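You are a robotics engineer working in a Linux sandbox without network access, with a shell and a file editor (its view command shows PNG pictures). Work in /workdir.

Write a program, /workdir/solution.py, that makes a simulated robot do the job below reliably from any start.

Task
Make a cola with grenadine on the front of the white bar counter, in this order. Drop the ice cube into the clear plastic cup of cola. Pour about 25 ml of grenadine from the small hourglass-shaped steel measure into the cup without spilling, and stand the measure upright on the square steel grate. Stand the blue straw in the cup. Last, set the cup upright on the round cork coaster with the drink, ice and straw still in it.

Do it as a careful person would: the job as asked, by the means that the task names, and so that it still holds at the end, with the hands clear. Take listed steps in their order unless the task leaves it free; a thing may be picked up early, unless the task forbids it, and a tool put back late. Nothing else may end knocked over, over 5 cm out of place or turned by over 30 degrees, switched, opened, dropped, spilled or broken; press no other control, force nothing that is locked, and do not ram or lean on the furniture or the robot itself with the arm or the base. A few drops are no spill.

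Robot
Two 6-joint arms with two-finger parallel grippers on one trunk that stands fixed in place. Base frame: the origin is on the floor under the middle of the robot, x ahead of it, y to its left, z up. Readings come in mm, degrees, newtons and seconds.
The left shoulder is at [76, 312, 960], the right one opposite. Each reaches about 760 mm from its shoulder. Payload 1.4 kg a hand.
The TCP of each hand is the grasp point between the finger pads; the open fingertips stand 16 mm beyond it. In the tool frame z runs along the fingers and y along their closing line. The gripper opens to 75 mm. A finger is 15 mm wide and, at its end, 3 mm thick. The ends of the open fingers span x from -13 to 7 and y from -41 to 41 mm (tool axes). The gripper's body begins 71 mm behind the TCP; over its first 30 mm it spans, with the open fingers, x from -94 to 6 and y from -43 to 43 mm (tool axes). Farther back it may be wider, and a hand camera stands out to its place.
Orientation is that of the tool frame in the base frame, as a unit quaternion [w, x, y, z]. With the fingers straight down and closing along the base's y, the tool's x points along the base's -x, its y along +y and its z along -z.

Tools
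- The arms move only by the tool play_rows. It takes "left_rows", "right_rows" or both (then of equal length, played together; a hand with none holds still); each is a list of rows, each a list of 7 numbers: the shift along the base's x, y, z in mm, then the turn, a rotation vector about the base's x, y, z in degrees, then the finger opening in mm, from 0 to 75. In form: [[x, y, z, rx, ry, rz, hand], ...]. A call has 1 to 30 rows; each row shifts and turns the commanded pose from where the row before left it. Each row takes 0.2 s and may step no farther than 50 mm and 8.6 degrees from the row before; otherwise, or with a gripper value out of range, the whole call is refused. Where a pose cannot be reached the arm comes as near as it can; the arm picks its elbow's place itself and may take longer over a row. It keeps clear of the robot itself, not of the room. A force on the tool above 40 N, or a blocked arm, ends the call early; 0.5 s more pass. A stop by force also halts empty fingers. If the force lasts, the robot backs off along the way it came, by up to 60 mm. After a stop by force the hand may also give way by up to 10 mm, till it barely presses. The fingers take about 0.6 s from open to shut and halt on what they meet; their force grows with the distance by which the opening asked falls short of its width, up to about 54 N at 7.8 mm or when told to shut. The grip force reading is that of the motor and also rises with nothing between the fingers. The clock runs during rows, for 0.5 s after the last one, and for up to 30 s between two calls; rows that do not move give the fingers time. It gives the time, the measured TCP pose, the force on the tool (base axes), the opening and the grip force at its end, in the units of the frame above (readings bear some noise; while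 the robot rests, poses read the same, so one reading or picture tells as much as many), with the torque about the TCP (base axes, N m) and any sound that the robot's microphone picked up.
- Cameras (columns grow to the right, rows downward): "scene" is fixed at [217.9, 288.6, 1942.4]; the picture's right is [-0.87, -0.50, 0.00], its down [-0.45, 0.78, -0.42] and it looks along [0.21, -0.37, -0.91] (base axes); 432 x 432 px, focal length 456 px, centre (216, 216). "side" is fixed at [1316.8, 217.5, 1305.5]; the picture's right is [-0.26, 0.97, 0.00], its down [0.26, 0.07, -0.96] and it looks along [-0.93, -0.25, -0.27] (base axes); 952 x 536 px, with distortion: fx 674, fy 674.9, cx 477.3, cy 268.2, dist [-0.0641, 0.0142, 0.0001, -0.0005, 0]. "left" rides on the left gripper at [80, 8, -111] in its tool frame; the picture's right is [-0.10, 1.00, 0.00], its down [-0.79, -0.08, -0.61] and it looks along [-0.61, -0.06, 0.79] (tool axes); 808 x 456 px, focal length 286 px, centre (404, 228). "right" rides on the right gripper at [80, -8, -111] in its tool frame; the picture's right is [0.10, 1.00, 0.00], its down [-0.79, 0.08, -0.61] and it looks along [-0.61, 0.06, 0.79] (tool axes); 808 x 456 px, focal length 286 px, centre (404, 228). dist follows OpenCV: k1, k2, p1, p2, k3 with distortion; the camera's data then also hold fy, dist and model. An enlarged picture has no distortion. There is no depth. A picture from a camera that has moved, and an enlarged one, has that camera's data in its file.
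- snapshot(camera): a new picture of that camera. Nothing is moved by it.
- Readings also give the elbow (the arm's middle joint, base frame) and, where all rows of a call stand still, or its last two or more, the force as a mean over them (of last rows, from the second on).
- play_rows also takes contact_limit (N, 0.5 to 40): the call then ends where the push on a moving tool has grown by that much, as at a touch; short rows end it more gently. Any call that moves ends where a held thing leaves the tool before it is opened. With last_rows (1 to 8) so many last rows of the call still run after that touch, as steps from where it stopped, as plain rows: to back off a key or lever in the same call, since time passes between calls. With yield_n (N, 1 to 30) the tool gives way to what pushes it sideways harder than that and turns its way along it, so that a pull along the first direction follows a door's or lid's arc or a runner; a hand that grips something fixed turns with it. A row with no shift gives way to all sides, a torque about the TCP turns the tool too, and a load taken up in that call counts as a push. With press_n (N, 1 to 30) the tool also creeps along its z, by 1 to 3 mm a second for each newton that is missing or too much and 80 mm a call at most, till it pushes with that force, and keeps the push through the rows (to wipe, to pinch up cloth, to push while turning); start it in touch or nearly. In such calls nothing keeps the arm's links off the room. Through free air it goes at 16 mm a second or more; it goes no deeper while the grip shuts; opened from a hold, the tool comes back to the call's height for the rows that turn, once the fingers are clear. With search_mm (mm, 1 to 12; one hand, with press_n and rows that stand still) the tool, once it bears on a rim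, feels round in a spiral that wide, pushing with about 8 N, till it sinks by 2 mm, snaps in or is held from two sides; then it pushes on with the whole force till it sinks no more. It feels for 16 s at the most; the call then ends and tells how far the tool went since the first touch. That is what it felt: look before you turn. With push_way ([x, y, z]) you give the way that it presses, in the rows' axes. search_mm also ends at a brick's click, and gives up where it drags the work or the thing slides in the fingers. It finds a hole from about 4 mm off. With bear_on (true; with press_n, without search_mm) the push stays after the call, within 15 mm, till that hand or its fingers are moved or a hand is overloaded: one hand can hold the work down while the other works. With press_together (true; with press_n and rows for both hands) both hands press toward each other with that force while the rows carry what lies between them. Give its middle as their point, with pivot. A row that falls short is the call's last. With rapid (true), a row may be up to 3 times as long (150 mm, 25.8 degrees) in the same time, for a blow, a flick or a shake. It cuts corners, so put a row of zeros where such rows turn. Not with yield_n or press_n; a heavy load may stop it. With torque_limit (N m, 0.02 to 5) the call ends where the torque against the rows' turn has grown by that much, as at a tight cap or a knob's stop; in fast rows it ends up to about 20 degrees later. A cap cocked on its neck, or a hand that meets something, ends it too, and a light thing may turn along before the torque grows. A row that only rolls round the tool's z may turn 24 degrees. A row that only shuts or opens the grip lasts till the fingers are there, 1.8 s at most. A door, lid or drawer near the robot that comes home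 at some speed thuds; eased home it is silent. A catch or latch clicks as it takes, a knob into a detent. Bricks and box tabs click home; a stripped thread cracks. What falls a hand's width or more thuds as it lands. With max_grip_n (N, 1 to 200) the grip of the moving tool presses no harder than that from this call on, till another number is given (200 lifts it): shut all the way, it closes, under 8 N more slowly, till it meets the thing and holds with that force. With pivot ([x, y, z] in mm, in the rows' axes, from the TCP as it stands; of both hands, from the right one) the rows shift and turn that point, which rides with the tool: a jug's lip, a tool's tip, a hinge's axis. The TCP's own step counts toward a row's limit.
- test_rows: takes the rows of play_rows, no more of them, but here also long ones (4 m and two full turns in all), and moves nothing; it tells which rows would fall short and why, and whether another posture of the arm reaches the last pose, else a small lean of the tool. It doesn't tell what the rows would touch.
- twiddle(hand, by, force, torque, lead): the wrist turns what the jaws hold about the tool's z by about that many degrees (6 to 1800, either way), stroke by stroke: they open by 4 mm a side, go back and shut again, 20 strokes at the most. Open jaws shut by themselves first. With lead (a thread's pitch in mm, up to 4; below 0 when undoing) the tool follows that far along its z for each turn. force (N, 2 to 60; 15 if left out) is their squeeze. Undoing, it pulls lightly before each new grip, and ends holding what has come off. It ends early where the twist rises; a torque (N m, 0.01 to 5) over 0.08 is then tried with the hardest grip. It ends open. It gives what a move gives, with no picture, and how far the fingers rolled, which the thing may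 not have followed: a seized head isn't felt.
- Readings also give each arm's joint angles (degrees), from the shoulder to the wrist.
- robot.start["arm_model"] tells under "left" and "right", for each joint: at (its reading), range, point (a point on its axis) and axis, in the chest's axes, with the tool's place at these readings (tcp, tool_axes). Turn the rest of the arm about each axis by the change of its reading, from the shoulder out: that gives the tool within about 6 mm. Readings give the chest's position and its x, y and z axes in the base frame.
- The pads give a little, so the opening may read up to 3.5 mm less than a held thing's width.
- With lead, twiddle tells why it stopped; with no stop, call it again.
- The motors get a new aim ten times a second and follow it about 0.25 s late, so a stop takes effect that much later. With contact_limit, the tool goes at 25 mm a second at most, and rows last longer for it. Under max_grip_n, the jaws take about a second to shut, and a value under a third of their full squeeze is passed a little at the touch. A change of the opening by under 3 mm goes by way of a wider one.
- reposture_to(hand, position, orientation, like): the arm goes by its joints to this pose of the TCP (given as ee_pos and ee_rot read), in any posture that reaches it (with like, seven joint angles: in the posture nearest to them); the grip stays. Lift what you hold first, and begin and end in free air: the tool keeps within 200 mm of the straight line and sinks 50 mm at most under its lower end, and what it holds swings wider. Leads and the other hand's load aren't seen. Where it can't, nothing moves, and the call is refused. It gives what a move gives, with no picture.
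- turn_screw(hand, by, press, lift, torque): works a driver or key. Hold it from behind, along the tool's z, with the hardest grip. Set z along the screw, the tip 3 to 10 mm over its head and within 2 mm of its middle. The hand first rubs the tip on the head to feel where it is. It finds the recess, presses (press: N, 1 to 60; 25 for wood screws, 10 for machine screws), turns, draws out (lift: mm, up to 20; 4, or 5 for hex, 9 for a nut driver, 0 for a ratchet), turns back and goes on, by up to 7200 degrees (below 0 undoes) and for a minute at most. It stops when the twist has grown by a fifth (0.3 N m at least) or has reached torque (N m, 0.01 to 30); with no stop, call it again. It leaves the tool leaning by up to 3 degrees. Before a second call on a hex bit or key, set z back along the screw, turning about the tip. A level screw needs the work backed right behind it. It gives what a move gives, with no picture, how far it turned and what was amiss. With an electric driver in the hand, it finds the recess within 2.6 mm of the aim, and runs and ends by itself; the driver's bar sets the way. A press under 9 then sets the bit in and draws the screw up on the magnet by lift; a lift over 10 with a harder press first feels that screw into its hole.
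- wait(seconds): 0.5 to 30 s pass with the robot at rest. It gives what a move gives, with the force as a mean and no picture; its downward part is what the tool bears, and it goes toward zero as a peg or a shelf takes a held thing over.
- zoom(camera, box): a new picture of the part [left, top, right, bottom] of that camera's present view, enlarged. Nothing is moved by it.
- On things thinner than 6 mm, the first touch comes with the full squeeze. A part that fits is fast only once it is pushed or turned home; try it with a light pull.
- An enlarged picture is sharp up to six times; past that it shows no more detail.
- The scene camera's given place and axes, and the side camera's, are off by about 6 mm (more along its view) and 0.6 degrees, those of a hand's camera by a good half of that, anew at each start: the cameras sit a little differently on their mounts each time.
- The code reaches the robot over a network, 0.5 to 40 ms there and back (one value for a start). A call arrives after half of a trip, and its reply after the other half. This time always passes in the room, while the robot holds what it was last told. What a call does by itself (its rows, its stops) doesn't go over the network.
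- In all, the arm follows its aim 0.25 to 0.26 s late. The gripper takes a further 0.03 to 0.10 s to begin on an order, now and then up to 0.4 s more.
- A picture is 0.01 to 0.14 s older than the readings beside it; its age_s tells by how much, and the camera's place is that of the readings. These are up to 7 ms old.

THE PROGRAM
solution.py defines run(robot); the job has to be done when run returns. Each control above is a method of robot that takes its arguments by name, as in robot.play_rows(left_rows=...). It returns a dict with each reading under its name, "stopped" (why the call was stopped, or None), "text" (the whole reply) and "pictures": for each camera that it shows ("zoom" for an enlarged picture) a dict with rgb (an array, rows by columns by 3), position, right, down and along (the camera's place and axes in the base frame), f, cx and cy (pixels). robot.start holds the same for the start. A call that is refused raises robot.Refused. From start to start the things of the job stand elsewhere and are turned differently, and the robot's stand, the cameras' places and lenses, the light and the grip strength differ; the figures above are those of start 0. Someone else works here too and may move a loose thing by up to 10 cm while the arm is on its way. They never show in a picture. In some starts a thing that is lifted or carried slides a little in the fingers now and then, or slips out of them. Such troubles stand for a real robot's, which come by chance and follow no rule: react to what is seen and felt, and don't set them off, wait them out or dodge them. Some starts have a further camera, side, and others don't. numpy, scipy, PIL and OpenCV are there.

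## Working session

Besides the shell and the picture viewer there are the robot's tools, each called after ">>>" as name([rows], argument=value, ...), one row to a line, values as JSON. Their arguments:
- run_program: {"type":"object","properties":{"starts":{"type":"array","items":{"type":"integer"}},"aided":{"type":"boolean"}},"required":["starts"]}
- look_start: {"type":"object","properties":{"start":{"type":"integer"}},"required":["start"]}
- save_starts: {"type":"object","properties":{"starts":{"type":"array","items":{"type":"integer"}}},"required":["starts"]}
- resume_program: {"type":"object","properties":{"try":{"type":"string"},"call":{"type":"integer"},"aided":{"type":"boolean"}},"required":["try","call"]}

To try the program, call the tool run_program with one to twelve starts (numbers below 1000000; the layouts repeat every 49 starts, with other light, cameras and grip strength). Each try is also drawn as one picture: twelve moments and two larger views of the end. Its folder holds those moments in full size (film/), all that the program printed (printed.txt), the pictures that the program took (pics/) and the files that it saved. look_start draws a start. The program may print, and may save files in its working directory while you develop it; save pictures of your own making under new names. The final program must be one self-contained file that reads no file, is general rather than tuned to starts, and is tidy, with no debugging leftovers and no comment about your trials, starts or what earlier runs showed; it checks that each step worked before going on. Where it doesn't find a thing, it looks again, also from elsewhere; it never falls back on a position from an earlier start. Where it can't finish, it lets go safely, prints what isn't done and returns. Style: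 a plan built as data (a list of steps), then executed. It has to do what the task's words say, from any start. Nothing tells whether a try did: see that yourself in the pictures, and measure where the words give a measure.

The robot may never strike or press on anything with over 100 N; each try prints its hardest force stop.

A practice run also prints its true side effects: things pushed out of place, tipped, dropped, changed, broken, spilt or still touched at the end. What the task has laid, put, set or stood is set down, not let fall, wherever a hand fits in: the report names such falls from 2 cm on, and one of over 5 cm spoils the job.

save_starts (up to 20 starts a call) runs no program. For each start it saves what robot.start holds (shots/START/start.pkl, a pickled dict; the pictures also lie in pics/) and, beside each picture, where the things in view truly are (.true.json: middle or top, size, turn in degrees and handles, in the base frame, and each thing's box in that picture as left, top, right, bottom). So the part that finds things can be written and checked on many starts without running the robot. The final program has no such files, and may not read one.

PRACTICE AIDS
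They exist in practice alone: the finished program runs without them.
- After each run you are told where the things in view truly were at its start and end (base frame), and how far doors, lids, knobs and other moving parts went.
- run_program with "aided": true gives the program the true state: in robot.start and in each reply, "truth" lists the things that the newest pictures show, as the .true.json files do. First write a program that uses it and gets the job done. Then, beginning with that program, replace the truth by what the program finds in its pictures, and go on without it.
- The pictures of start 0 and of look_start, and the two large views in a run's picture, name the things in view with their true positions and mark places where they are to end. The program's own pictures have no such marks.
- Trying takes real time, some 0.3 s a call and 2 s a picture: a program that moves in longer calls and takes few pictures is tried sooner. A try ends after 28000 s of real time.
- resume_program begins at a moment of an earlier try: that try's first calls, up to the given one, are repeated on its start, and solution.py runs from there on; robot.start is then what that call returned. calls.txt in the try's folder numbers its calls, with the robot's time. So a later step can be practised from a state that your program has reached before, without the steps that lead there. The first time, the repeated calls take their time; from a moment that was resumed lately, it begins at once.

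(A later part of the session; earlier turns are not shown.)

```bash
cd /workdir/dev; cat p3_calib.py p4_arm.py
```

```text
# ------------------------------------------------------------- calibration

# Sections of a finger in the tool frame: z, least x, thickness. Its straight edge is at x = 7.
FINGER = np.array([(16, -5, 3), (4, -15, 6), (-17, -35, 13), (-35, -55, 22), (-50, -90, 33), (-71, -94, 33)])
PALM = block((100, 90, 50)) + (-44, 0, -111)
TIP_EDGE = np.array([(-9.7, 37.5, 8.4), (-3.7, 37.5, 16.2), (7, 37.5, 16), (7, 40.4, 15.5), (7, 43.1, 1)])
TIPS = Shape("open fingertips", (), (TIP_EDGE, TIP_EDGE * (1, -1, 1)))
FLAT_DEPTH = 380.0      # of the plain band along the counter's front


def finger(opening, side, slack=0.0):
    """Corners of the finger on the tool's +y (side 1) or -y (side -1)."""
    return np.array([(x, side * (opening / 2 + y), z + slack) for z, least, thickness in FINGER
                     for x in (least - slack, 7 + slack) for y in (-slack, thickness + slack)])


@dataclass
class Sighting:
    """Where a hand's camera truly was, as told by the counter's pattern."""
    joints: np.ndarray
    pose: np.ndarray
    weights: np.ndarray     # whitens an error of pose
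    scene: np.ndarray       # the pose of the scene camera that was assumed
    coupling: np.ndarray    # how pose would change with that


class Landmarks:
    """The things, and the marks printed on the counter, by which a hand's camera is located."""
    SPREAD = np.array([9.0, 9.0, 7.0, 3.0, 3.0, 3.0])

    def __init__(self, scene, things):
        self.scene = scene
        vacant = scene.free.copy()
        for shape, pose in things.items():
            scene.cover(apply(pose, shape.cloud), vacant)
        grey = scene.logs.mean(2)
        groove = blur(grey, 3) - blur(grey, 0.9)
        field = scene.field(1)
        rows, columns = np.nonzero((groove > 0.04) & (length(field) > 0.4) & cv2.erode(vacant, np.ones((25, 25))))
        pixels = np.c_[columns, rows].astype(float)
        angles = np.arctan2(field[rows, columns, 1], field[rows, columns, 0]) / 2
        points = scene.onto(pixels, COUNTER)
        directions = scene.onto(pixels + np.c_[np.cos(angles), np.sin(angles)], COUNTER) - points
        front = min(apply(pose, shape.cloud)[:, X].min() for shape, pose in things.items())
        chosen = np.flatnonzero((points[:, X] > front + 10) & (points[:, X] < front + FLAT_DEPTH))
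        chosen = RANDOM.permutation(chosen)[:900]
        self.marks = points[chosen], directions[chosen] / length(directions[chosen])[:, None]

    def visible(self, view, things):
        """Points and directions of the edges that a view should show."""
        parts = [self.marks] + [(apply(pose, points), directions @ pose[:3, :3].T) for shape, pose in things.items()
                                for points, directions in [shape.outline(view, pose)]]
        points, directions = (np.vstack(part) for part in zip(*parts))
        rays = points - place(view.pose)
        shown = (sample(view.free, view.project(points)[None], cv2.INTER_NEAREST)[0] > 0) & (length(rays) < 650)
        shown &= RANDOM.random(len(points)) < (300 / length(rays)) ** 1.5
        return points[shown], directions[shown]

    def locate(self, view, things, doubt):
        """The true pose of a hand's view, its weights and its coupling; None if the match is poor."""
        spread, start = self.SPREAD * doubt, view.pose
        cover = np.diag(spread ** 2)
        for sigma, tries in ((7, 3000), (3, 1000), (1.5, 400), (1, 300)):
            points, directions = outline = self.visible(view, things)
            if len(points) < 100:
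                return None
            drift = difference(view.pose, start)

            def score(offsets):
                worlds = view.pose @ np.linalg.inv(moved(view.pose, offsets))
                return view.agreement(outline, worlds, sigma) - 0.002 * (((offsets + drift) / spread) ** 2).sum(1)

            offset, cover = climb(score, cover, tries, 5)
            cover += np.diag(self.SPREAD * 0.012 * sigma) ** 2
            view.pose = moved(view.pose, offset)
        view.score = view.agreement(outline, np.eye(4)[None], 1)[0]
        if view.score < 0.3:
            return None
        pixels = view.project(points)
        normals = (view.project(points + directions) - pixels)[:, ::-1] * (1, -1)
        normals /= length(normals)[:, None] + 1e-6
        steps, source = np.eye(6) / 100, self.scene.project(points)
        own = view.project(points, moved(view.pose, steps))
        lent = np.array([view.project(self.scene.onto(source, points[:, Z], pose))
                         for pose in moved(self.scene.pose, steps)])
        own, lent = (100 * ((shifted - pixels) * normals).sum(2).T for shifted in (own, lent))
        coupling = -np.linalg.lstsq(own, lent, rcond=1e-4)[0]
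        cover = np.linalg.inv(own.T @ own / 25 + np.diag(self.SPREAD ** -2)) + np.diag([0.6] * 3 + [0.1] * 3) ** 2
        return view.pose, np.linalg.cholesky(np.linalg.inv(cover)).T, coupling


class ArmModel:
    """How an arm truly stands at given readings: joint offsets, sag, and the seats of its root and camera."""
    OFFSETS, SAG, ROOT, SEAT = slice(0, 6), slice(6, 12), slice(12, 15), slice(15, 21)
    USUAL = np.array([0] * 6 + [0, 0.04, 0.05, 0.5, 0.6, 0.3] + [0] * 9, float)
    DOUBT = np.array([0.7, 1, 1, 2.5, 2.5, 2.5, 0.01, 0.05, 0.05, 0.3, 0.3, 0.1, 7, 4, 3, 3, 3, 4, 0.35, 0.35, 0.35])

    def __init__(self, side, chest, mount):
        self.chain = Chain(side, chest)
        self.root, self.mount = self.chain.root, mount
        self.tips = None        # where the fingertips seem to be from the camera's stated seat
        self.sightings, self.misfits = [], np.zeros((0, 6))
        self.adopt(self.USUAL)

    def adopt(self, values):
        self.values, self.chain.root = values, self.root + values[self.ROOT]
        self.seat = self.mount @ motion(values[self.SEAT])

    def error(self, torques):
        return self.values[self.OFFSETS] + self.values[self.SAG] * torques

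    def true_joints(self, readings):
        return readings + self.error(self.chain.torques(readings))

    def readings(self, joints):
        return joints - self.error(self.chain.torques(joints - self.values[self.OFFSETS]))

    def is_sure(self):
        return (length(self.misfits) < 6).sum() >= 5

    def tip_error(self):
        middle = np.array([[0.0, 0.0, 16.0]])
        return (apply(self.seat @ np.linalg.inv(self.mount) @ self.tips, middle) - middle)[0]


def calibrate(models, stated):
    """Fit the arms to their sightings; gives the true pose of the scene camera for its stated one."""
    seen = [model for model in models if model.sightings]
    stacks = [[np.array(column) for column in zip(*(
        (one.joints, model.chain.torques(one.joints), one.pose, one.weights, one.coupling,
         difference(one.scene, stated)) for one in model.sightings))] for model in seen]

    def misfit(values):
        parts = [values[:6] / (6, 6, 12, 0.6, 0.6, 0.6)]
        for model, own, stack in zip(seen, values[6:].reshape(len(seen), -1), stacks):
            joints, torques, poses, weights, couplings, assumed = stack
            model.adopt(own)
            errors = difference(model.chain.tool(joints + model.error(torques)) @ model.seat, poses)
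            errors -= np.einsum("nij,nj->ni", couplings, values[:6] - assumed)
            model.misfits = np.einsum("nij,nj->ni", weights, errors)
            parts += [model.misfits.ravel(), (own - model.USUAL) / model.DOUBT]
            if model.tips is not None:
                parts.append(model.tip_error() / 0.4)
        return np.concatenate(parts)

    values = np.concatenate([np.zeros(6)] + [model.values for model in seen])
    for loss, scale in (("soft_l1", 2), ("cauchy", 3)):
        values = least_squares(misfit, values, loss=loss, f_scale=scale, ftol=1e-4).x
    misfit(values)
    return moved(stated, values[:6])


# -------------------------------------------------------------------- arms

OPEN = 75.0
PARK = np.array([-60.0, -10.0, 100.0, 45.0, 90.0, 0.0])
FRICTION = np.array([0.21, 0.16, 0.05, 0.16, 0.3, 0.25])     # how far each joint trails its command,
LOAD_FRICTION = np.array([0, 0.06, 0.04, 0.04, 0, 0])        # and how much more for each N m on it
PLAY = np.array([0.09, 0.04, 0.0, 0.03, 0.08, 0.02])         # how far each link trails its motor
STRETCHED = 470.0                                            # from the shoulder to the wrist
QUICK, STEADY, GENTLE = (32, 5.0), (16, 3.0), (7, 2.0)       # mm and degrees a row


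def finger_probes(opening):
    points = []
    for z in (16, 10, 4, -3, -10, -18, -27, -38, -50, -66):
        least, thickness = (np.interp(-z, -FINGER[:, 0], FINGER[:, column]) for column in (1, 2))
        points += [(x, side * (opening / 2 + y), z) for x in np.linspace(least, 7, min(5, int((7 - least) / 8) + 2))
                   for y in ((0, thickness) if z < 5 else (thickness / 2,)) for side in (1, -1)]
    return np.array(points)


def raised(joints, height):
    """Move the hand straight up by so many mm. An arm that is nearly stretched swings up instead."""
    shoulder, bend = np.radians(joints[..., 1]), np.radians(joints[..., 2] - FOREARM_BEND)
    out = UPPER_ARM * np.sin(shoulder) + FOREARM * np.sin(shoulder + bend)
    up = UPPER_ARM * np.cos(shoulder) + FOREARM * np.cos(shoulder + bend)
    longest = np.maximum(np.hypot(out, up), STRETCHED)
    out = np.minimum(out, np.sqrt(np.maximum(longest ** 2 - (up + height) ** 2, 0)))
    turns = np.subtract(reach_for(out, up + height), np.degrees([shoulder + 0 * out, bend + 0 * out]))
    return joints + np.moveaxis(turns, 0, -1) @ np.array([(0, 1, 0, -1, 0, 0), (0, 0, 1, -1, 0, 0)])


def between(first, last, count):
    """Poses on the straight way from one pose to another."""
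    return moved(first, np.linspace(0, 1, count)[:, None] * difference(last, first))


class Arm:
    """One arm, steered in true coordinates although its joints are soft and its readings are off."""

    def __init__(self, robot, side):
        self.robot, self.side = robot, side
        start = robot.start
        self.nominal = Chain(side, start["chest position"])
        self.take(start)
        self.aim = self.stated      # the commanded pose
        self.lead = np.zeros(6)     # how far the command is ahead, to overcome friction
        self.droop = np.zeros(6)    # how far the joints have lately come to rest off their goals
        mount = np.linalg.inv(self.stated) @ camera_pose(start["pictures"][side])
        self.model = ArmModel(side, start["chest position"], mount)
        self.chain = self.model.chain
        self.frame = [0, 0, *start["pictures"][side]["rgb"].shape[1::-1]]
        self.opening = OPEN
        self.grasp = None           # by which something is held,
        self.hold = None            # and its pose in the tool frame
        across = mount[Y, 3]
        self.balls = np.array([(x, y, -88, 19) for x in (-76, -44, -12) for y in (-28, 0, 28)]
                              + [(-44, 0, z, 34) for z in (-115, -140)]
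                              + [(x, across, -126, 8) for x in (5, 25, 45, 65)] + [(88, across, -122, 16)])

    def take(self, reply):
        self.reading = np.delete(reply[f"{self.side}_joint angles"], 2)
        self.width = reply[f"{self.side}_gripper_width"]
        self.stated = shift(reply[f"{self.side}_ee_pos"])
        self.stated[:3, :3] = Rotation.from_quat(np.roll(reply[f"{self.side}_ee_rot"], -1)).as_matrix()

    @property
    def held(self):
        return self.grasp and self.grasp.shape

    @property
    def links(self):
        return self.reading - PLAY * np.tanh(self.lead / 0.1)

    @property
    def joints(self):
        return self.model.true_joints(self.links)

    @property
    def tool(self):
        return self.chain.tool(self.joints)

    def body(self, joints):
        """Centres and radii of balls that fill the arm and the hand, less the fingers."""
        frames = self.chain.frames(joints)
        shoulder, elbow, wrist, hand = (place(frame) for frame in frames[1:5])
        links = [elbow + share * (end - elbow) for end in (shoulder, wrist) for share in (0.2, 0.4, 0.6, 0.8)]
        centres = np.concatenate([apply(frames[-1], self.balls[:, :3]),
                                  np.stack(links + [elbow, wrist, hand], -2)], -2)
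        return centres, np.r_[self.balls[:, 3], [34] * 8, 45, 48, 48]

    def clearance(self, joints, things, opening, held=None, hold=None):
        """The least gap to the counter and the things. The fingertips may come down to the counter."""
        tools = self.chain.tool(joints)
        centres, radii = self.body(joints)
        fingers = apply(tools, finger_probes(opening))
        gaps = [(centres[..., Z] - radii).min(-1) - COUNTER, 4 * (fingers[..., Z].min(-1) - COUNTER) + 8]
        parts = [centres, fingers] + ([apply(tools @ hold, held.probes)] if held else [])
        if held:
            gaps.append(parts[-1][..., Z].min(-1) - COUNTER)
        points = np.concatenate(parts, -2).astype(np.float32)
        radii = np.pad(radii, (0, points.shape[-2] - len(radii)))
        for shape, pose in things.items():
            gaps.append((shape.distance(apply(np.linalg.inv(pose).astype(np.float32), points)) - radii).min(-1))
        return np.min(gaps, 0)

    def room(self, joints):
        return joint_room(joints - self.model.values[ArmModel.OFFSETS])

    def route(self, goal, things, leeway):
        """A way to a set of joint angles with that leeway, else the freest, or None. A drink stays upright."""
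        def gap(joints):
            return self.clearance(joints, things, self.opening, self.held, self.hold)

        start, best, widest = self.joints, None, -leeway
        ends, spots = gap(np.array([start, goal])) - 3, place(self.chain.tool([start, goal]))
        for rises in sorted(itertools.product((0, 25, 50, 85, 130, 190), repeat=2), key=sum):
            first, last = raised(start, np.linspace(0, rises[0], 6)), raised(goal, np.linspace(rises[1], 0, 6))
            across = np.linspace(first[-1], last[0], 24)
            if self.held in (MEASURE, CUP):
                tools = self.chain.tool(across)
                level = between(tools[0], tools[-1], len(tools))
                level[:, :3, 3] = place(tools) + (level - tools)[:, :3, :3] @ TOOL
                across = self.chain.solve(level)
            path = np.vstack([first, across, last])
            if self.room(path).min() > min(1, self.room(start) - 1):
                gaps, away = gap(path), length(place(self.chain.tool(path))[:, None] - spots)
                margin = (gaps - np.minimum(leeway, (ends + 0.15 * away).min(1))).min()
                if margin >= 0:
                    return path
                if margin > widest and gaps.min() > min(0, *ends):
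                    best, widest = path, margin + 1
        return best

    def play(self, aims, **options):
        """Send the command through these poses, one a row. Gives what cut the call short, if anything."""
        steps = difference(aims, np.concatenate([self.aim[None], aims[:-1]]))
        rows = [[*map(float, step), float(self.opening)] for step in steps]
        reply = self.robot.play_rows(**{f"{self.side}_rows": rows}, **options)
        self.take(reply)
        self.aim = aims[-1]
        trouble = reply["stopped"] or next((key for key in reply if "out of reach" in key), None)
        if trouble:
            self.resume()
        return trouble

    def resume(self):
        """After a stop the command is unknown: set it to where the hand is."""
        self.aim, self.lead, self.droop = self.stated, np.zeros(6), np.zeros(6)
        turn = np.roll(Rotation.from_matrix(self.aim[:3, :3]).as_quat(), 1)
        with suppress(self.robot.Refused):
            self.take(self.robot.reposture_to(hand=self.side, position=place(self.aim).tolist(),
                                              orientation=turn.tolist(), like=np.insert(self.reading, 2, 0).tolist()))

    def steer(self, waypoints, learn=0.5):
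        """Go through true joint angles, one set a row, with the command ahead by the friction."""
        readings, torques = self.model.readings(waypoints), self.chain.torques(waypoints)
        changes, commands = np.diff(np.vstack([self.links, readings]), axis=0), []
        for reading, change, friction in zip(readings, changes, FRICTION + LOAD_FRICTION * np.abs(torques)):
            self.lead = np.clip(self.lead + 4 * change, -friction, friction)
            commands.append(reading + self.lead + PLAY * np.tanh(self.lead / 0.1) - self.droop)
        aims = [self.aim]
        for aim in self.nominal.tool(np.clip(commands - 0.013 * torques, JOINT_LOW - 1, JOINT_HIGH + 1)):
            step = difference(aim, aims[-1])
            aims += list(between(aims[-1], aim, 2 + int(max(length(step[:3]) / 49, length(step[3:]) / 8.5)))[1:])
        for first in range(1, len(aims), 30):
            if trouble := self.play(np.array(aims[first:first + 30])):
                raise Setback(f"the {self.side} arm was stopped ({trouble})")
        self.droop = np.clip(self.droop + learn * (self.links - readings[-1]), -1.5, 1.5)
        if self.grasp and not self.grasp.holds(self.width):
            raise Setback(f"the {self.held.name} has slipped from the fingers")

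    def follow(self, path, pace):
        """Run along a path of true joint angles, easing in and out."""
        path = np.vstack([self.joints, path])
        tools = self.chain.tool(path)
        steps = difference(tools[1:], tools[:-1])
        rows = np.r_[0, np.cumsum(np.max([length(steps[:, :3]) / pace[0], length(steps[:, 3:]) / pace[1],
                                          np.abs(np.diff(path, axis=0)).max(1) / 8], 0) + 1e-6)]
        calls = int(rows[-1] / 25) + 1
        count = int(rows[-1] / calls) + 4
        speeds = np.minimum(np.minimum(np.arange(count), np.arange(count)[::-1]) + 0.5, 3)
        for call in range(calls):
            stations = (call + np.cumsum(speeds) / speeds.sum()) * rows[-1] / calls
            self.steer(np.column_stack([np.interp(stations, rows, column) for column in path.T]))

    def settle(self, joints, tolerance=2.2):
        """Take up what the hand has fallen short by."""
        for _ in range(4):
            if length(place(self.tool) - place(self.chain.tool(joints))) > tolerance:
                self.steer(joints[None], learn=0.3)

    def travel(self, goal, things, leeway=22):
        path = self.route(goal, things, leeway)
        if path is None:
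            raise Setback(f"the {self.side} arm has no free way")
        self.follow(path, STEADY if self.held in (MEASURE, CUP) else QUICK)

    def lower(self, joints):
        """Come down onto a pose, and past it if need be, till the hand is borne. Gives the height of that over it."""
        self.follow(raised(joints, 7)[None], GENTLE)
        self.settle(raised(joints, 7), 3)
        goal = self.chain.tool(joints)[Z, 3]
        for height in np.arange(2.0, -26, -3):
            self.steer(raised(joints, height)[None], learn=0)
            if self.tool[Z, 3] - goal - height > 4.5:
                return self.tool[Z, 3] - goal
        raise Setback(f"the {self.side} hand feels nothing below it")

    def withdraw(self, things):
        """Take the empty hand back or up, whichever is freer."""
        steps = np.arange(6.0, 61, 6)
        backs = [self.chain.solve(self.tool @ shift(vectors(0, 0, -share * steps))) for share in (1, 0.7, 0)]
        paths = np.array([raised(back, share * steps) for back, share in zip(backs, (0.1, 0.7, 1))])
        paths = paths[self.room(paths).min(1) > min(0, self.room(self.joints) - 1)]
        if len(paths):
            gaps = np.minimum(self.clearance(paths, things, self.opening), 15)
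            self.follow(paths[np.argmax(gaps.mean(1) + gaps.min(1))], STEADY)

    def grip(self, opening, force=200):
        self.opening = opening
        for _ in range(2):
            if not self.play(np.array([self.aim] * (1 if opening else 4)), max_grip_n=force):
                return

    def hide(self, view):
        """Mark in a view what this arm covers."""
        for side in (1, -1):
            view.cover(apply(self.tool, finger(self.width, side, 2)), view.free)
        view.cover(apply(self.tool, PALM), view.free)
        if length(place(view.pose) - place(self.tool)) > 200:
            for centre, radius in zip(*self.body(self.joints)):
                view.cover(centre + cone((0.8, -1), (1.2, 0), (0.8, 1)) * radius, view.free)

    def picture(self, box=None):
        return self.robot.zoom(camera=self.side, box=box or self.frame)["pictures"]["zoom"]

    def look(self):
        view = View(self.picture(), self.tool @ self.model.seat)
        self.hide(view)
        return view

    def sight_tips(self):
        """Find the open fingertips in the hand's picture, which tells how the camera sits."""
        blank = View(self.robot.start["pictures"][self.side], self.model.mount)
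        pixels = blank.project(np.vstack(TIPS.lines))
        view = View(self.picture([*map(int, pixels.min(0) - 30), *map(int, pixels.max(0) + 30)]), self.model.mount)
        tips, score = fit([view], TIPS, np.eye(4), (4, 3, 4, 0, 0, 0))
        if score > 0.6:
            self.model.tips = tips
```

```bash
cd /workdir/dev; cat p5_bar.py p6_ways.py
```

```text
# ---------------------------------------------------------------- the scene

class Bar:
    """The robot's arms and what it knows of the things on the counter."""
    SEARCH_ORDER = (COASTER, CUP, MEASURE, GRATE, STRAW, ICE)
    LEAST_SCORE = {COASTER: 0.45, CUP: 0.4, MEASURE: 0.4, GRATE: 0.42, STRAW: 0.6, ICE: 0.5}
    LEAST_HAND_SCORE = {COASTER: 0.35, CUP: 0.3, MEASURE: 0.3, GRATE: 0.35, STRAW: 0.4, ICE: 0.38}

    def __init__(self, robot):
        self.robot = robot
        self.arms = [Arm(robot, side) for side in SIDES]
        self.overview = View(robot.start["pictures"]["scene"], camera_pose(robot.start["pictures"]["scene"]))
        self.stated = self.overview.pose
        self.things = {}
        self.loose = list(self.SEARCH_ORDER)        # what is to be found on the bare counter
        self.doubted = set()                        # what seemed to have moved since the last survey
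        self.trusted = set()                        # what seemed so, but hadn't
        self.landmarks = None

    def without(self, *shapes):
        return {shape: pose for shape, pose in self.things.items() if shape not in shapes}

    def scene_view(self, picture):
        view = View(picture, self.overview.pose)
        for arm in self.arms:
            arm.hide(view)
        return view

    def zoom(self, box):
        return self.robot.zoom(camera="scene", box=[int(edge) for edge in box])["pictures"]["zoom"]

    def close_up(self, points):
        """An enlarged view of the scene camera that takes in these points."""
        pixels, size = self.overview.project(points), len(self.overview.rgb)
        side = int(np.clip(np.ptp(pixels, axis=0).max() + 24, size / 6, size))
        corner = np.clip((pixels.min(0) + pixels.max(0) - side) // 2, 0, size - side)
        return self.scene_view(self.zoom([*corner, *(corner + side)]))

    def mosaic(self):
        size = len(self.overview.rgb) // 3
        tiles = [[self.zoom(size * np.array([column, row, column + 1, row + 1])) for column in range(3)]
                 for row in range(3)]
        rgb = np.vstack([np.hstack([tile["rgb"] for tile in row]) for row in tiles])
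        return self.scene_view({**tiles[0][0], "rgb": rgb})

    def park(self, swing=0):
        """Take the arms out of the scene camera's way. A drink stays upright."""
        for arm in self.arms:
            goal = PARK + (swing, 0, 0, 0, 0, 0)
            if arm.held in (MEASURE, CUP):
                pitch = arm.joints[1:4].sum()
                goal[1] += max(0, pitch - 165)
                goal[3:] = pitch - goal[1:3].sum(), *arm.joints[4:]
            if np.abs(arm.joints - goal).max() > 8:
                arm.travel(goal, self.things)

    def unfold(self):
        """Take the hands up past the counter's edge, and out of the scene camera's way."""
        for arm in self.arms:
            tool = arm.tool
            path = arm.chain.solve(between(tool, shift(UP * max(0, 1010 - tool[Z, 3])) @ tool, 8))
            arm.follow(np.clip(path, JOINT_LOW + 5, JOINT_HIGH - 5), QUICK)
            arm.follow(np.linspace(arm.joints, PARK, 20), QUICK)

    def arms_are_raised(self):
        return all(np.abs(arm.joints - PARK).max() < 8 for arm in self.arms)

    def things_are_found(self):
        return all(shape in self.things for shape in self.loose)

    def survey(self):
        """Find everything that lies on the counter; with the arms elsewhere if something doesn't show."""
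        for swing in (0, -25, 25):
            self.park(swing)
            view = self.mosaic()
            top, found = TopView(view), self.without(*self.loose)
            for shape in sorted(self.loose, key=self.SEARCH_ORDER.index):
                found[shape], score, _ = top.find(shape, found, self.things.get(shape))
                if score < self.LEAST_SCORE[shape]:
                    break
            else:
                self.trusted = {shape for shape in self.doubted | self.trusted if shape in self.things
                                and length(place(found[shape]) - place(self.things[shape])) < 8}
                self.things, self.doubted, self.landmarks = found, set(), Landmarks(view, found)
                return
        raise Setback(f"the {shape.name} is not to be seen")

    def refit(self, shape, view=None):
        """Match a standing thing to a hand's view, or else to a close-up. Tells whether it is still there."""
        old, least = self.things[shape], (self.LEAST_HAND_SCORE if view else self.LEAST_SCORE)[shape]
        view = view or self.close_up(apply(old, shape.cloud))
        spread = {STRAW: (4, 3, 0, 0, 0, 1.5), GRATE: (3, 3, 0, 0, 0, 1.5), ICE: (3, 3, 0, 0, 0, 5)}
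        pose, score = fit([view], shape, old, spread.get(shape, (3, 3, 0, 0, 0, 0)))
        if score > least:
            # A view from low down tells the thing's bearing, but hardly its distance or its turn.
            ray = place(old) - place(view.pose)
            steepness, way = min(1, 1.5 * (ray[Z] / length(ray)) ** 2), ray[:2] / length(ray[:2])
            change = difference(pose, old) * (1, 1, 1, 1, 1, steepness)
            change[:2] -= (1 - steepness) * (change[:2] @ way) * way
            self.things[shape] = moved(old, change)
        return score > least

    def watch(self, shape, view=None):
        """Make sure that a thing hasn't been moved."""
        if not (self.refit(shape, view) or shape in self.trusted):
            self.doubted.add(shape)
            raise Setback(f"the {shape.name} is not where it was")

    def step_aside(self, arm, shape):
        """Swing an arm just out of the scene camera's line to a thing."""
        joints = arm.joints + np.outer(sorted(range(-44, 45, 4), key=abs), (1, 0, 0, 0, 0, 0))
        centres, radii = arm.body(joints)
        ray = place(self.overview.pose) - place(self.things[shape])
        gaps = length(np.cross(centres - place(self.things[shape]), ray / length(ray))) - radii
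        free = (gaps.min(1) > 80) & (arm.clearance(joints, self.things, arm.opening, arm.held, arm.hold) > 10)
        if free.any():
            arm.travel(joints[np.argmax(free)], self.things)
        else:
            self.park()

    def sight(self, arm, view, doubt=0.3):
        """Improve the calibration with a picture from a hand, and set that view's pose right."""
        located = self.landmarks.locate(view, self.things, doubt)
        if located:
            arm.model.sightings.append(Sighting(arm.links, *located[:2], self.overview.pose, located[2]))
            pose = calibrate([one.model for one in self.arms], self.stated)

            def corrected(points):
                return self.overview.onto(self.overview.project(points), points[:, Z], pose)

            for shape, old in self.things.items():
                middle = apply(old, shape.cloud).mean(0, keepdims=True)
                self.things[shape] = shift((corrected(middle) - middle)[0]) @ old
            self.landmarks.marks = corrected(self.landmarks.marks[0]), self.landmarks.marks[1]
            self.overview.pose = self.landmarks.scene.pose = pose
        view.pose = arm.tool @ arm.model.seat

    def viewpoints(self, arm, count):
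        """Postures, as unlike as can be, from which a hand's camera sees much of the things."""
        spots = np.array([place(pose) for pose in self.things.values()])
        draw = RANDOM.uniform((360, -600, 1060, -50, 25, -70), (760, 600, 1150, 50, 85, 70), (4000, 6))
        headings = bearing(draw[:, :3] - arm.chain.root) + draw[:, 3]
        tools = shift(draw[:, :3]) @ pointing(headings, draw[:, 4]) @ about(Z, draw[:, 5])
        joints = arm.chain.solve(tools)
        tools, joints = tools[arm.room(joints) > 8], joints[arm.room(joints) > 8]
        blank = View(self.robot.start["pictures"][arm.side], arm.model.seat)
        for side in (1, -1):
            blank.cover(finger(OPEN, side, 4), blank.free)
        blank.cover(PALM, blank.free)
        local = apply(np.linalg.inv(tools), spots + 20 * UP)
        shown = sample(cv2.erode(blank.free, np.ones((21, 21)), borderValue=0), blank.project(local), cv2.INTER_NEAREST)
        worth = (shown * np.minimum(1, 300 / length(local - place(arm.model.seat)))).sum(1)
        worth *= arm.clearance(joints, self.things, OPEN) > 45
        novelty = np.full(len(joints), 60.0)
        for _ in range(count):
            chosen = joints[np.argmax(worth * novelty)]
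            novelty = np.minimum(novelty, length(joints - chosen))
            yield chosen

    def calibrate_arms(self):
        for arm in self.arms:
            for joints in self.viewpoints(arm, 10):
                if arm.model.is_sure():
                    break
                arm.travel(joints, self.things, leeway=40)
                if arm.model.tips is None:
                    arm.sight_tips()
                self.sight(arm, arm.look(), 1 if len(arm.model.sightings) < 2 else 0.5)
            self.park()

    def arms_are_calibrated(self):
        return all(arm.model.is_sure() for arm in self.arms)


# ------------------------------------------------------------------ grasps

@dataclass(frozen=True)
class Grasp:
    """How a thing is picked up."""
    shape: Shape
    tools: np.ndarray       # tool poses in the thing's frame,
    costs: np.ndarray       # and how much each is disliked
    opening: float
    force: float
    widths: tuple           # between which the fingers come to rest on it
    slack: tuple = ()       # how far it may slide and turn in them, where the hand's camera can tell

    def holds(self, width):
        return self.widths[0] < width < self.widths[1]


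def fingertips(opening, section=0):
    """Corners of both fingers at their ends, or at a section farther back."""
    return np.vstack([finger(opening, side)[4 * section:4 * section + 4] for side in (1, -1)])


def ice_grasp(opening=54):
    """By two sides, with the fingertips low and past its middle."""
    pitch, low = grid((30, 33, 36, 40, 46, 54, 62, 72, 82), (3, 8))
    tools = pointing(0, pitch)
    tools[:, :3, 3] = vectors(-8 * np.cos(np.radians(pitch)), 0,
                              low - apply(tools, fingertips(opening))[..., Z].min(1))
    return Grasp(ICE, tools, 0.1 * np.abs(pitch - 66) + 0.6 * (low - 3), opening, 15, (18, 39))


def measure_grasp():
    """Across its mouth, from the side."""
    pitch = np.array([17.0, 20, 25, 30, 36, 44])
    tools = shift(vectors(0 * pitch, 0, MEASURE_HEIGHT - 15)) @ pointing(0, pitch)
    return Grasp(MEASURE, tools, 0.1 * np.abs(pitch - 25), OPEN, 40, (25, 48), (4, 1, 4, 1, 8, 0))


def straw_grasp(opening=36):
    """Near one end, with the fingertips on the counter."""
    pitch, along = grid((50, 58, 66, 74, 82, 90), (-62, -50, 50, 62))
    tools = pointing(0, pitch)
    tools[:, :3, 3] = vectors(along - 13 * np.cos(np.radians(pitch)), 0,
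                              0.3 - apply(tools, fingertips(opening))[..., Z].min(1))
    costs = 0.25 * (90 - pitch) + 0.1 * (62 - np.abs(along))
    return Grasp(STRAW, tools, costs, opening, 15, (2, 10))


def cup_grasp():
    """By its wall, with one finger inside."""
    pitch, side = grid((32, 40, 50, 60, 70, 80), (1, -1))
    tools = shift(vectors(-2, side * (CUP_WALL - 1), CUP_HEIGHT - 8)) @ about(X, -5 * side) @ pointing(0, pitch)
    return Grasp(CUP, tools, 0.2 * np.abs(pitch - 70), 34, 20, (0.5, 16), (4, 2, 4, 4, 6, 2))


ICE_GRASP, MEASURE_GRASP, STRAW_GRASP, CUP_GRASP = ice_grasp(), measure_grasp(), straw_grasp(), cup_grasp()


# -------------------------------------------------------------------- ways

# The pour: the measure's tilt, and its lip's place past the cup's middle and over its rim. What
# runs down the measure's outside while it is steep drips into the cup.
POUR = np.array([(0, 10, 100), (13, 10, 96), (24, 10, 90), (36, 8, 79), (48, 2, 64), (60, -4, 47), (80, -12, 32)], float)
DOSE, DOSE_TILT, ML_PER_DEGREE = 25.0, 68.0, 0.4


@dataclass
class Way:
    """True joint angles for each pose of a move, and how much it is disliked."""
    cost: float
    joints: np.ndarray


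def best_way(arm, tools, costs, opening, things, held=None, hold=None, rises=()):
    """The best of some sequences of tool poses, or None. It begins with its first pose raised."""
    joints = arm.chain.solve(tools)
    joints = np.concatenate([raised(joints[:, :1], np.array(rises, float)), joints], 1)
    room = arm.room(joints).min(1)
    joints, room, costs = joints[room > 1], room[room > 1], np.broadcast_to(costs, room.shape)[room > 1]
    costs = (costs + np.maximum(0, 12 - room) + np.abs(joints[:, -1, 4:] - (90, 0)) @ (0.03, 0.02)
             + 0.01 * np.minimum(length(joints[:, 0] - arm.joints), 60))
    order, way = np.argsort(costs), Way(np.inf, None)
    for first in range(0, len(order), 20):
        batch = order[first:first + 20]
        if way.cost < costs[batch[0]] + 1:
            break
        gaps = arm.clearance(joints[batch], things, opening, held, hold).min(1)
        totals = np.where(gaps > 1, costs[batch] + 1.5 * np.maximum(0, 11 - gaps), np.inf)
        if totals.min() < way.cost:
            way = Way(totals.min(), joints[batch[np.argmin(totals)]])
    return way if np.isfinite(way.cost) else None


class Planner(Bar):
    """Works out where the arms have to go. A hold is a thing's pose in the tool frame."""

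    def __init__(self, robot):
        super().__init__(robot)
        self.tilt = DOSE_TILT           # at which the pour ends
        self.ice_spot = np.zeros(2)     # from the cup's middle

    def way_to_pick(self, arm, grasp, tool):
        shape = grasp.shape
        turn, skew = grid(range(0, 360, shape.symmetry or 10), range(-35, 36, 7) if shape is ICE else [0])
        tools = (self.things[shape] @ about(Z, turn + skew) @ tool)[:, None] @ shift(vectors(0, 0, (-55, -32, -14, 0)))
        return best_way(arm, tools, 0.012 * skew ** 2, grasp.opening, self.things, rises=(20,))

    def way_to_draw_ice(self, arm):
        """Shut fingertips hook over the cube's far edge and slide it nearer. The steeper they are, the better."""
        heading, pitch, roll, past, aside, far = grid(range(-30, 31, 6), (15, 18, 21, 24, 28, 32, 36, 42), (-90, -65, 0, 65, 90),
                                                      (14, 18, 22), (-30, -15, 0, 15, 30), (35, 60, 90, 125))
        cube, others = place(self.things[ICE]), self.without(ICE)
        facing = about(Z, bearing(cube - arm.chain.root) + heading)
        tools = facing @ pointing(0, pitch) @ about(Z, roll)
        tips, behind = (apply(tools, fingertips(0, section)) for section in (0, 1))
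        slope = np.maximum(0, behind[..., Z].min(1) - tips[..., Z].min(1)) / 12
        tools[:, :3, 3] = (cube + past[:, None] * facing[:, :3, X]
                           + vectors(*-tips.mean(1)[:, :2].T, ICE.height - 4 - tips[..., Z].min(1)))
        pulls = apply(facing @ about(Z, aside), vectors((0, 1, 2, 3), 0, 0) / -3) * far[:, None, None]
        gaps = np.min([shape.distance(apply(np.linalg.inv(pose), cube + pulls)) for shape, pose in others.items()], 0)
        left = length((cube + pulls[:, -1] - arm.chain.root)[:, :2])
        costs = (1 / (slope + 0.03) + 0.08 * (22 - past) ** 2 + 0.1 * np.abs(aside) + 0.02 * far
                 + 0.12 * np.maximum(0, left - 570) + np.maximum(0, 60 - gaps[:, -1]) ** 2 / 80)
        clear = gaps.min(1) > 25
        return best_way(arm, (shift(pulls) @ tools[:, None])[clear], costs[clear], 0, others, rises=(20,))

    def way_to_drop_ice(self, arm, hold):
        heading, pitch, depth = grid(range(-45, 46, 15), (28, 35, 45, 55, 65, 75), (0, 8, 16, 24))
        cup = place(self.things[CUP])
        tools = pointing(bearing(cup - arm.chain.root) + heading, pitch)
        tools[:, :3, 3] = cup + vectors(0, 0, CUP_HEIGHT - depth) - apply(tools @ hold, 12 * UP[None])[:, 0]
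        sequence = shift(vectors(0, 0, (depth[:, None] + 36) * (1, 0.5, 0))) @ tools[:, None]
        return best_way(arm, sequence, 0.3 * (24 - depth), 38, self.without(ICE), ICE, hold)

    def way_to_pour(self, arm, hold):
        """The lip is kept away from the fingers as far as the arm's reach allows."""
        tilts = np.linspace(0, self.tilt, 6)
        past, over = (np.interp(tilts, POUR[:, 0], POUR[:, column]) for column in (1, 2))
        heading, aside = grid(range(-60, 61, 8), (0, -15, 15, -28, 28, -38, 38, -48, 48, -58, 58, -68, 68))
        cup = place(self.things[CUP])
        toward = (bearing(cup - arm.chain.root) + heading + aside)[:, None]
        facing = bearing(np.linalg.inv(hold)[:3, Z])
        measures = (shift(cup) @ about(Z, toward) @ shift(vectors(past, 0, CUP_HEIGHT + over)) @ about(Y, tilts)
                    @ shift((-MEASURE_RIM, 0, -MEASURE_HEIGHT)) @ about(Z, -aside - facing)[:, None])
        return best_way(arm, measures @ np.linalg.inv(hold), 10 * (np.abs(aside) / 48) ** 3, 2 * MEASURE_RIM,
                        self.without(MEASURE), MEASURE, hold)

    def way_to_stand(self, arm, hold, grasp, spots, costs):
        """Stand a thing, as it stood before, on one of these spots."""
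        index, turn = (column.astype(int) for column in grid(range(len(spots)), range(0, 360, 10)))
        tools = shift(spots[index]) @ about(Z, turn) @ np.linalg.inv(hold)
        others = self.without(grasp.shape)
        return best_way(arm, tools[:, None], costs[index], grasp.opening, others, rises=(32, 15))

    def way_to_grate(self, arm, hold):
        offsets = vectors(*grid(*[(0, -16, 16, -32, 32)] * 2), 0)
        spots = apply(self.things[GRATE], offsets + GRATE.height * UP)
        return self.way_to_stand(arm, hold, MEASURE_GRASP, spots, 0.01 * length(offsets) ** 2)

    def way_to_coaster(self, arm, hold):
        spots = place(self.things[COASTER])[None] + COASTER.height * UP
        return self.way_to_stand(arm, hold, CUP_GRASP, spots, np.zeros(1))

    def way_to_counter(self, arm, hold, grasp):
        """To a free spot among the other things, if possible one that both arms can reach."""
        others = self.without(grasp.shape)
        corners = np.array([place(pose) for pose in self.things.values()])
        shares = np.random.default_rng(0).dirichlet(np.full(len(corners), 0.4), 400)
        spots = shares @ corners * (1, 1, 0) + COUNTER * UP
        gaps = np.min([shape.distance(apply(np.linalg.inv(pose), spots)) for shape, pose in others.items()], 0)
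        far = np.max([length(spots - one.chain.root) for one in self.arms], 0)
        costs = 0.3 * np.maximum(0, 90 - gaps) + 0.1 * np.maximum(0, far - 560) + 1000 * (gaps < 45)
        fallback = None
        for index in np.argsort(costs)[:12]:
            ways = {one: self.way_to_stand(one, hold, grasp, spots[[index]], costs[[index]]) for one in self.arms}
            if all(ways.values()):
                return ways[arm]
            fallback = fallback or ways[arm]
        return fallback

    def way_to_insert(self, arm, hold):
        """The straw goes down near the wall, beside the ice."""
        spot, twist, roll = grid(range(0, 360, 30), (0, -35, 35, -65, 65), range(0, 360, 15))
        cup = place(self.things[CUP])
        foot = cup + apply(about(Z, spot), np.array([[21.0, 0, 4]]))[:, 0]
        axis = cup + apply(about(Z, spot + twist), np.array([[27.0, 0, CUP_HEIGHT]]))[:, 0] - foot
        end = -np.sign(np.linalg.inv(hold)[X, 3])
        lean = np.degrees(np.arctan2(length(axis[:, :2]), axis[:, Z]))
        straws = (shift(foot) @ about(Z, bearing(axis)) @ about(Y, lean) @ about(Z, roll) @ about(Y, 90 * end)
                  @ shift((-end * STRAW_LENGTH / 2, 0, -STRAW_WIDTH / 2)))
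        sequence = shift(vectors(0, 0, (105, 65, 30, 0))) @ (straws @ np.linalg.inv(hold))[:, None]
        costs = 0.02 * np.abs(twist) + 2 * np.maximum(0, 25 - length((foot - cup)[:, :2] - self.ice_spot))
        return best_way(arm, sequence, costs, 24, self.without(STRAW))

    def choose(self, grasp, way, later=None):
        """The arm and the tool pose that best suit the picking, the way, and if possible a later way; or None."""
        best, least = None, np.inf
        for index in np.argsort(grasp.costs):
            tool, hold = grasp.tools[index], np.linalg.inv(grasp.tools[index])
            for arm in self.arms:
                if grasp.costs[index] + 4 < least and (pick := self.way_to_pick(arm, grasp, tool)):
                    cost = grasp.costs[index] + pick.cost
                    if cost + 2 < least and (move := way(arm, hold)):
                        after = later and later(arm, hold)
                        cost += move.cost + (after.cost if after else 25 if later else 0)
                        if cost < least:
                            best, least = (arm, tool), cost
        return best
```

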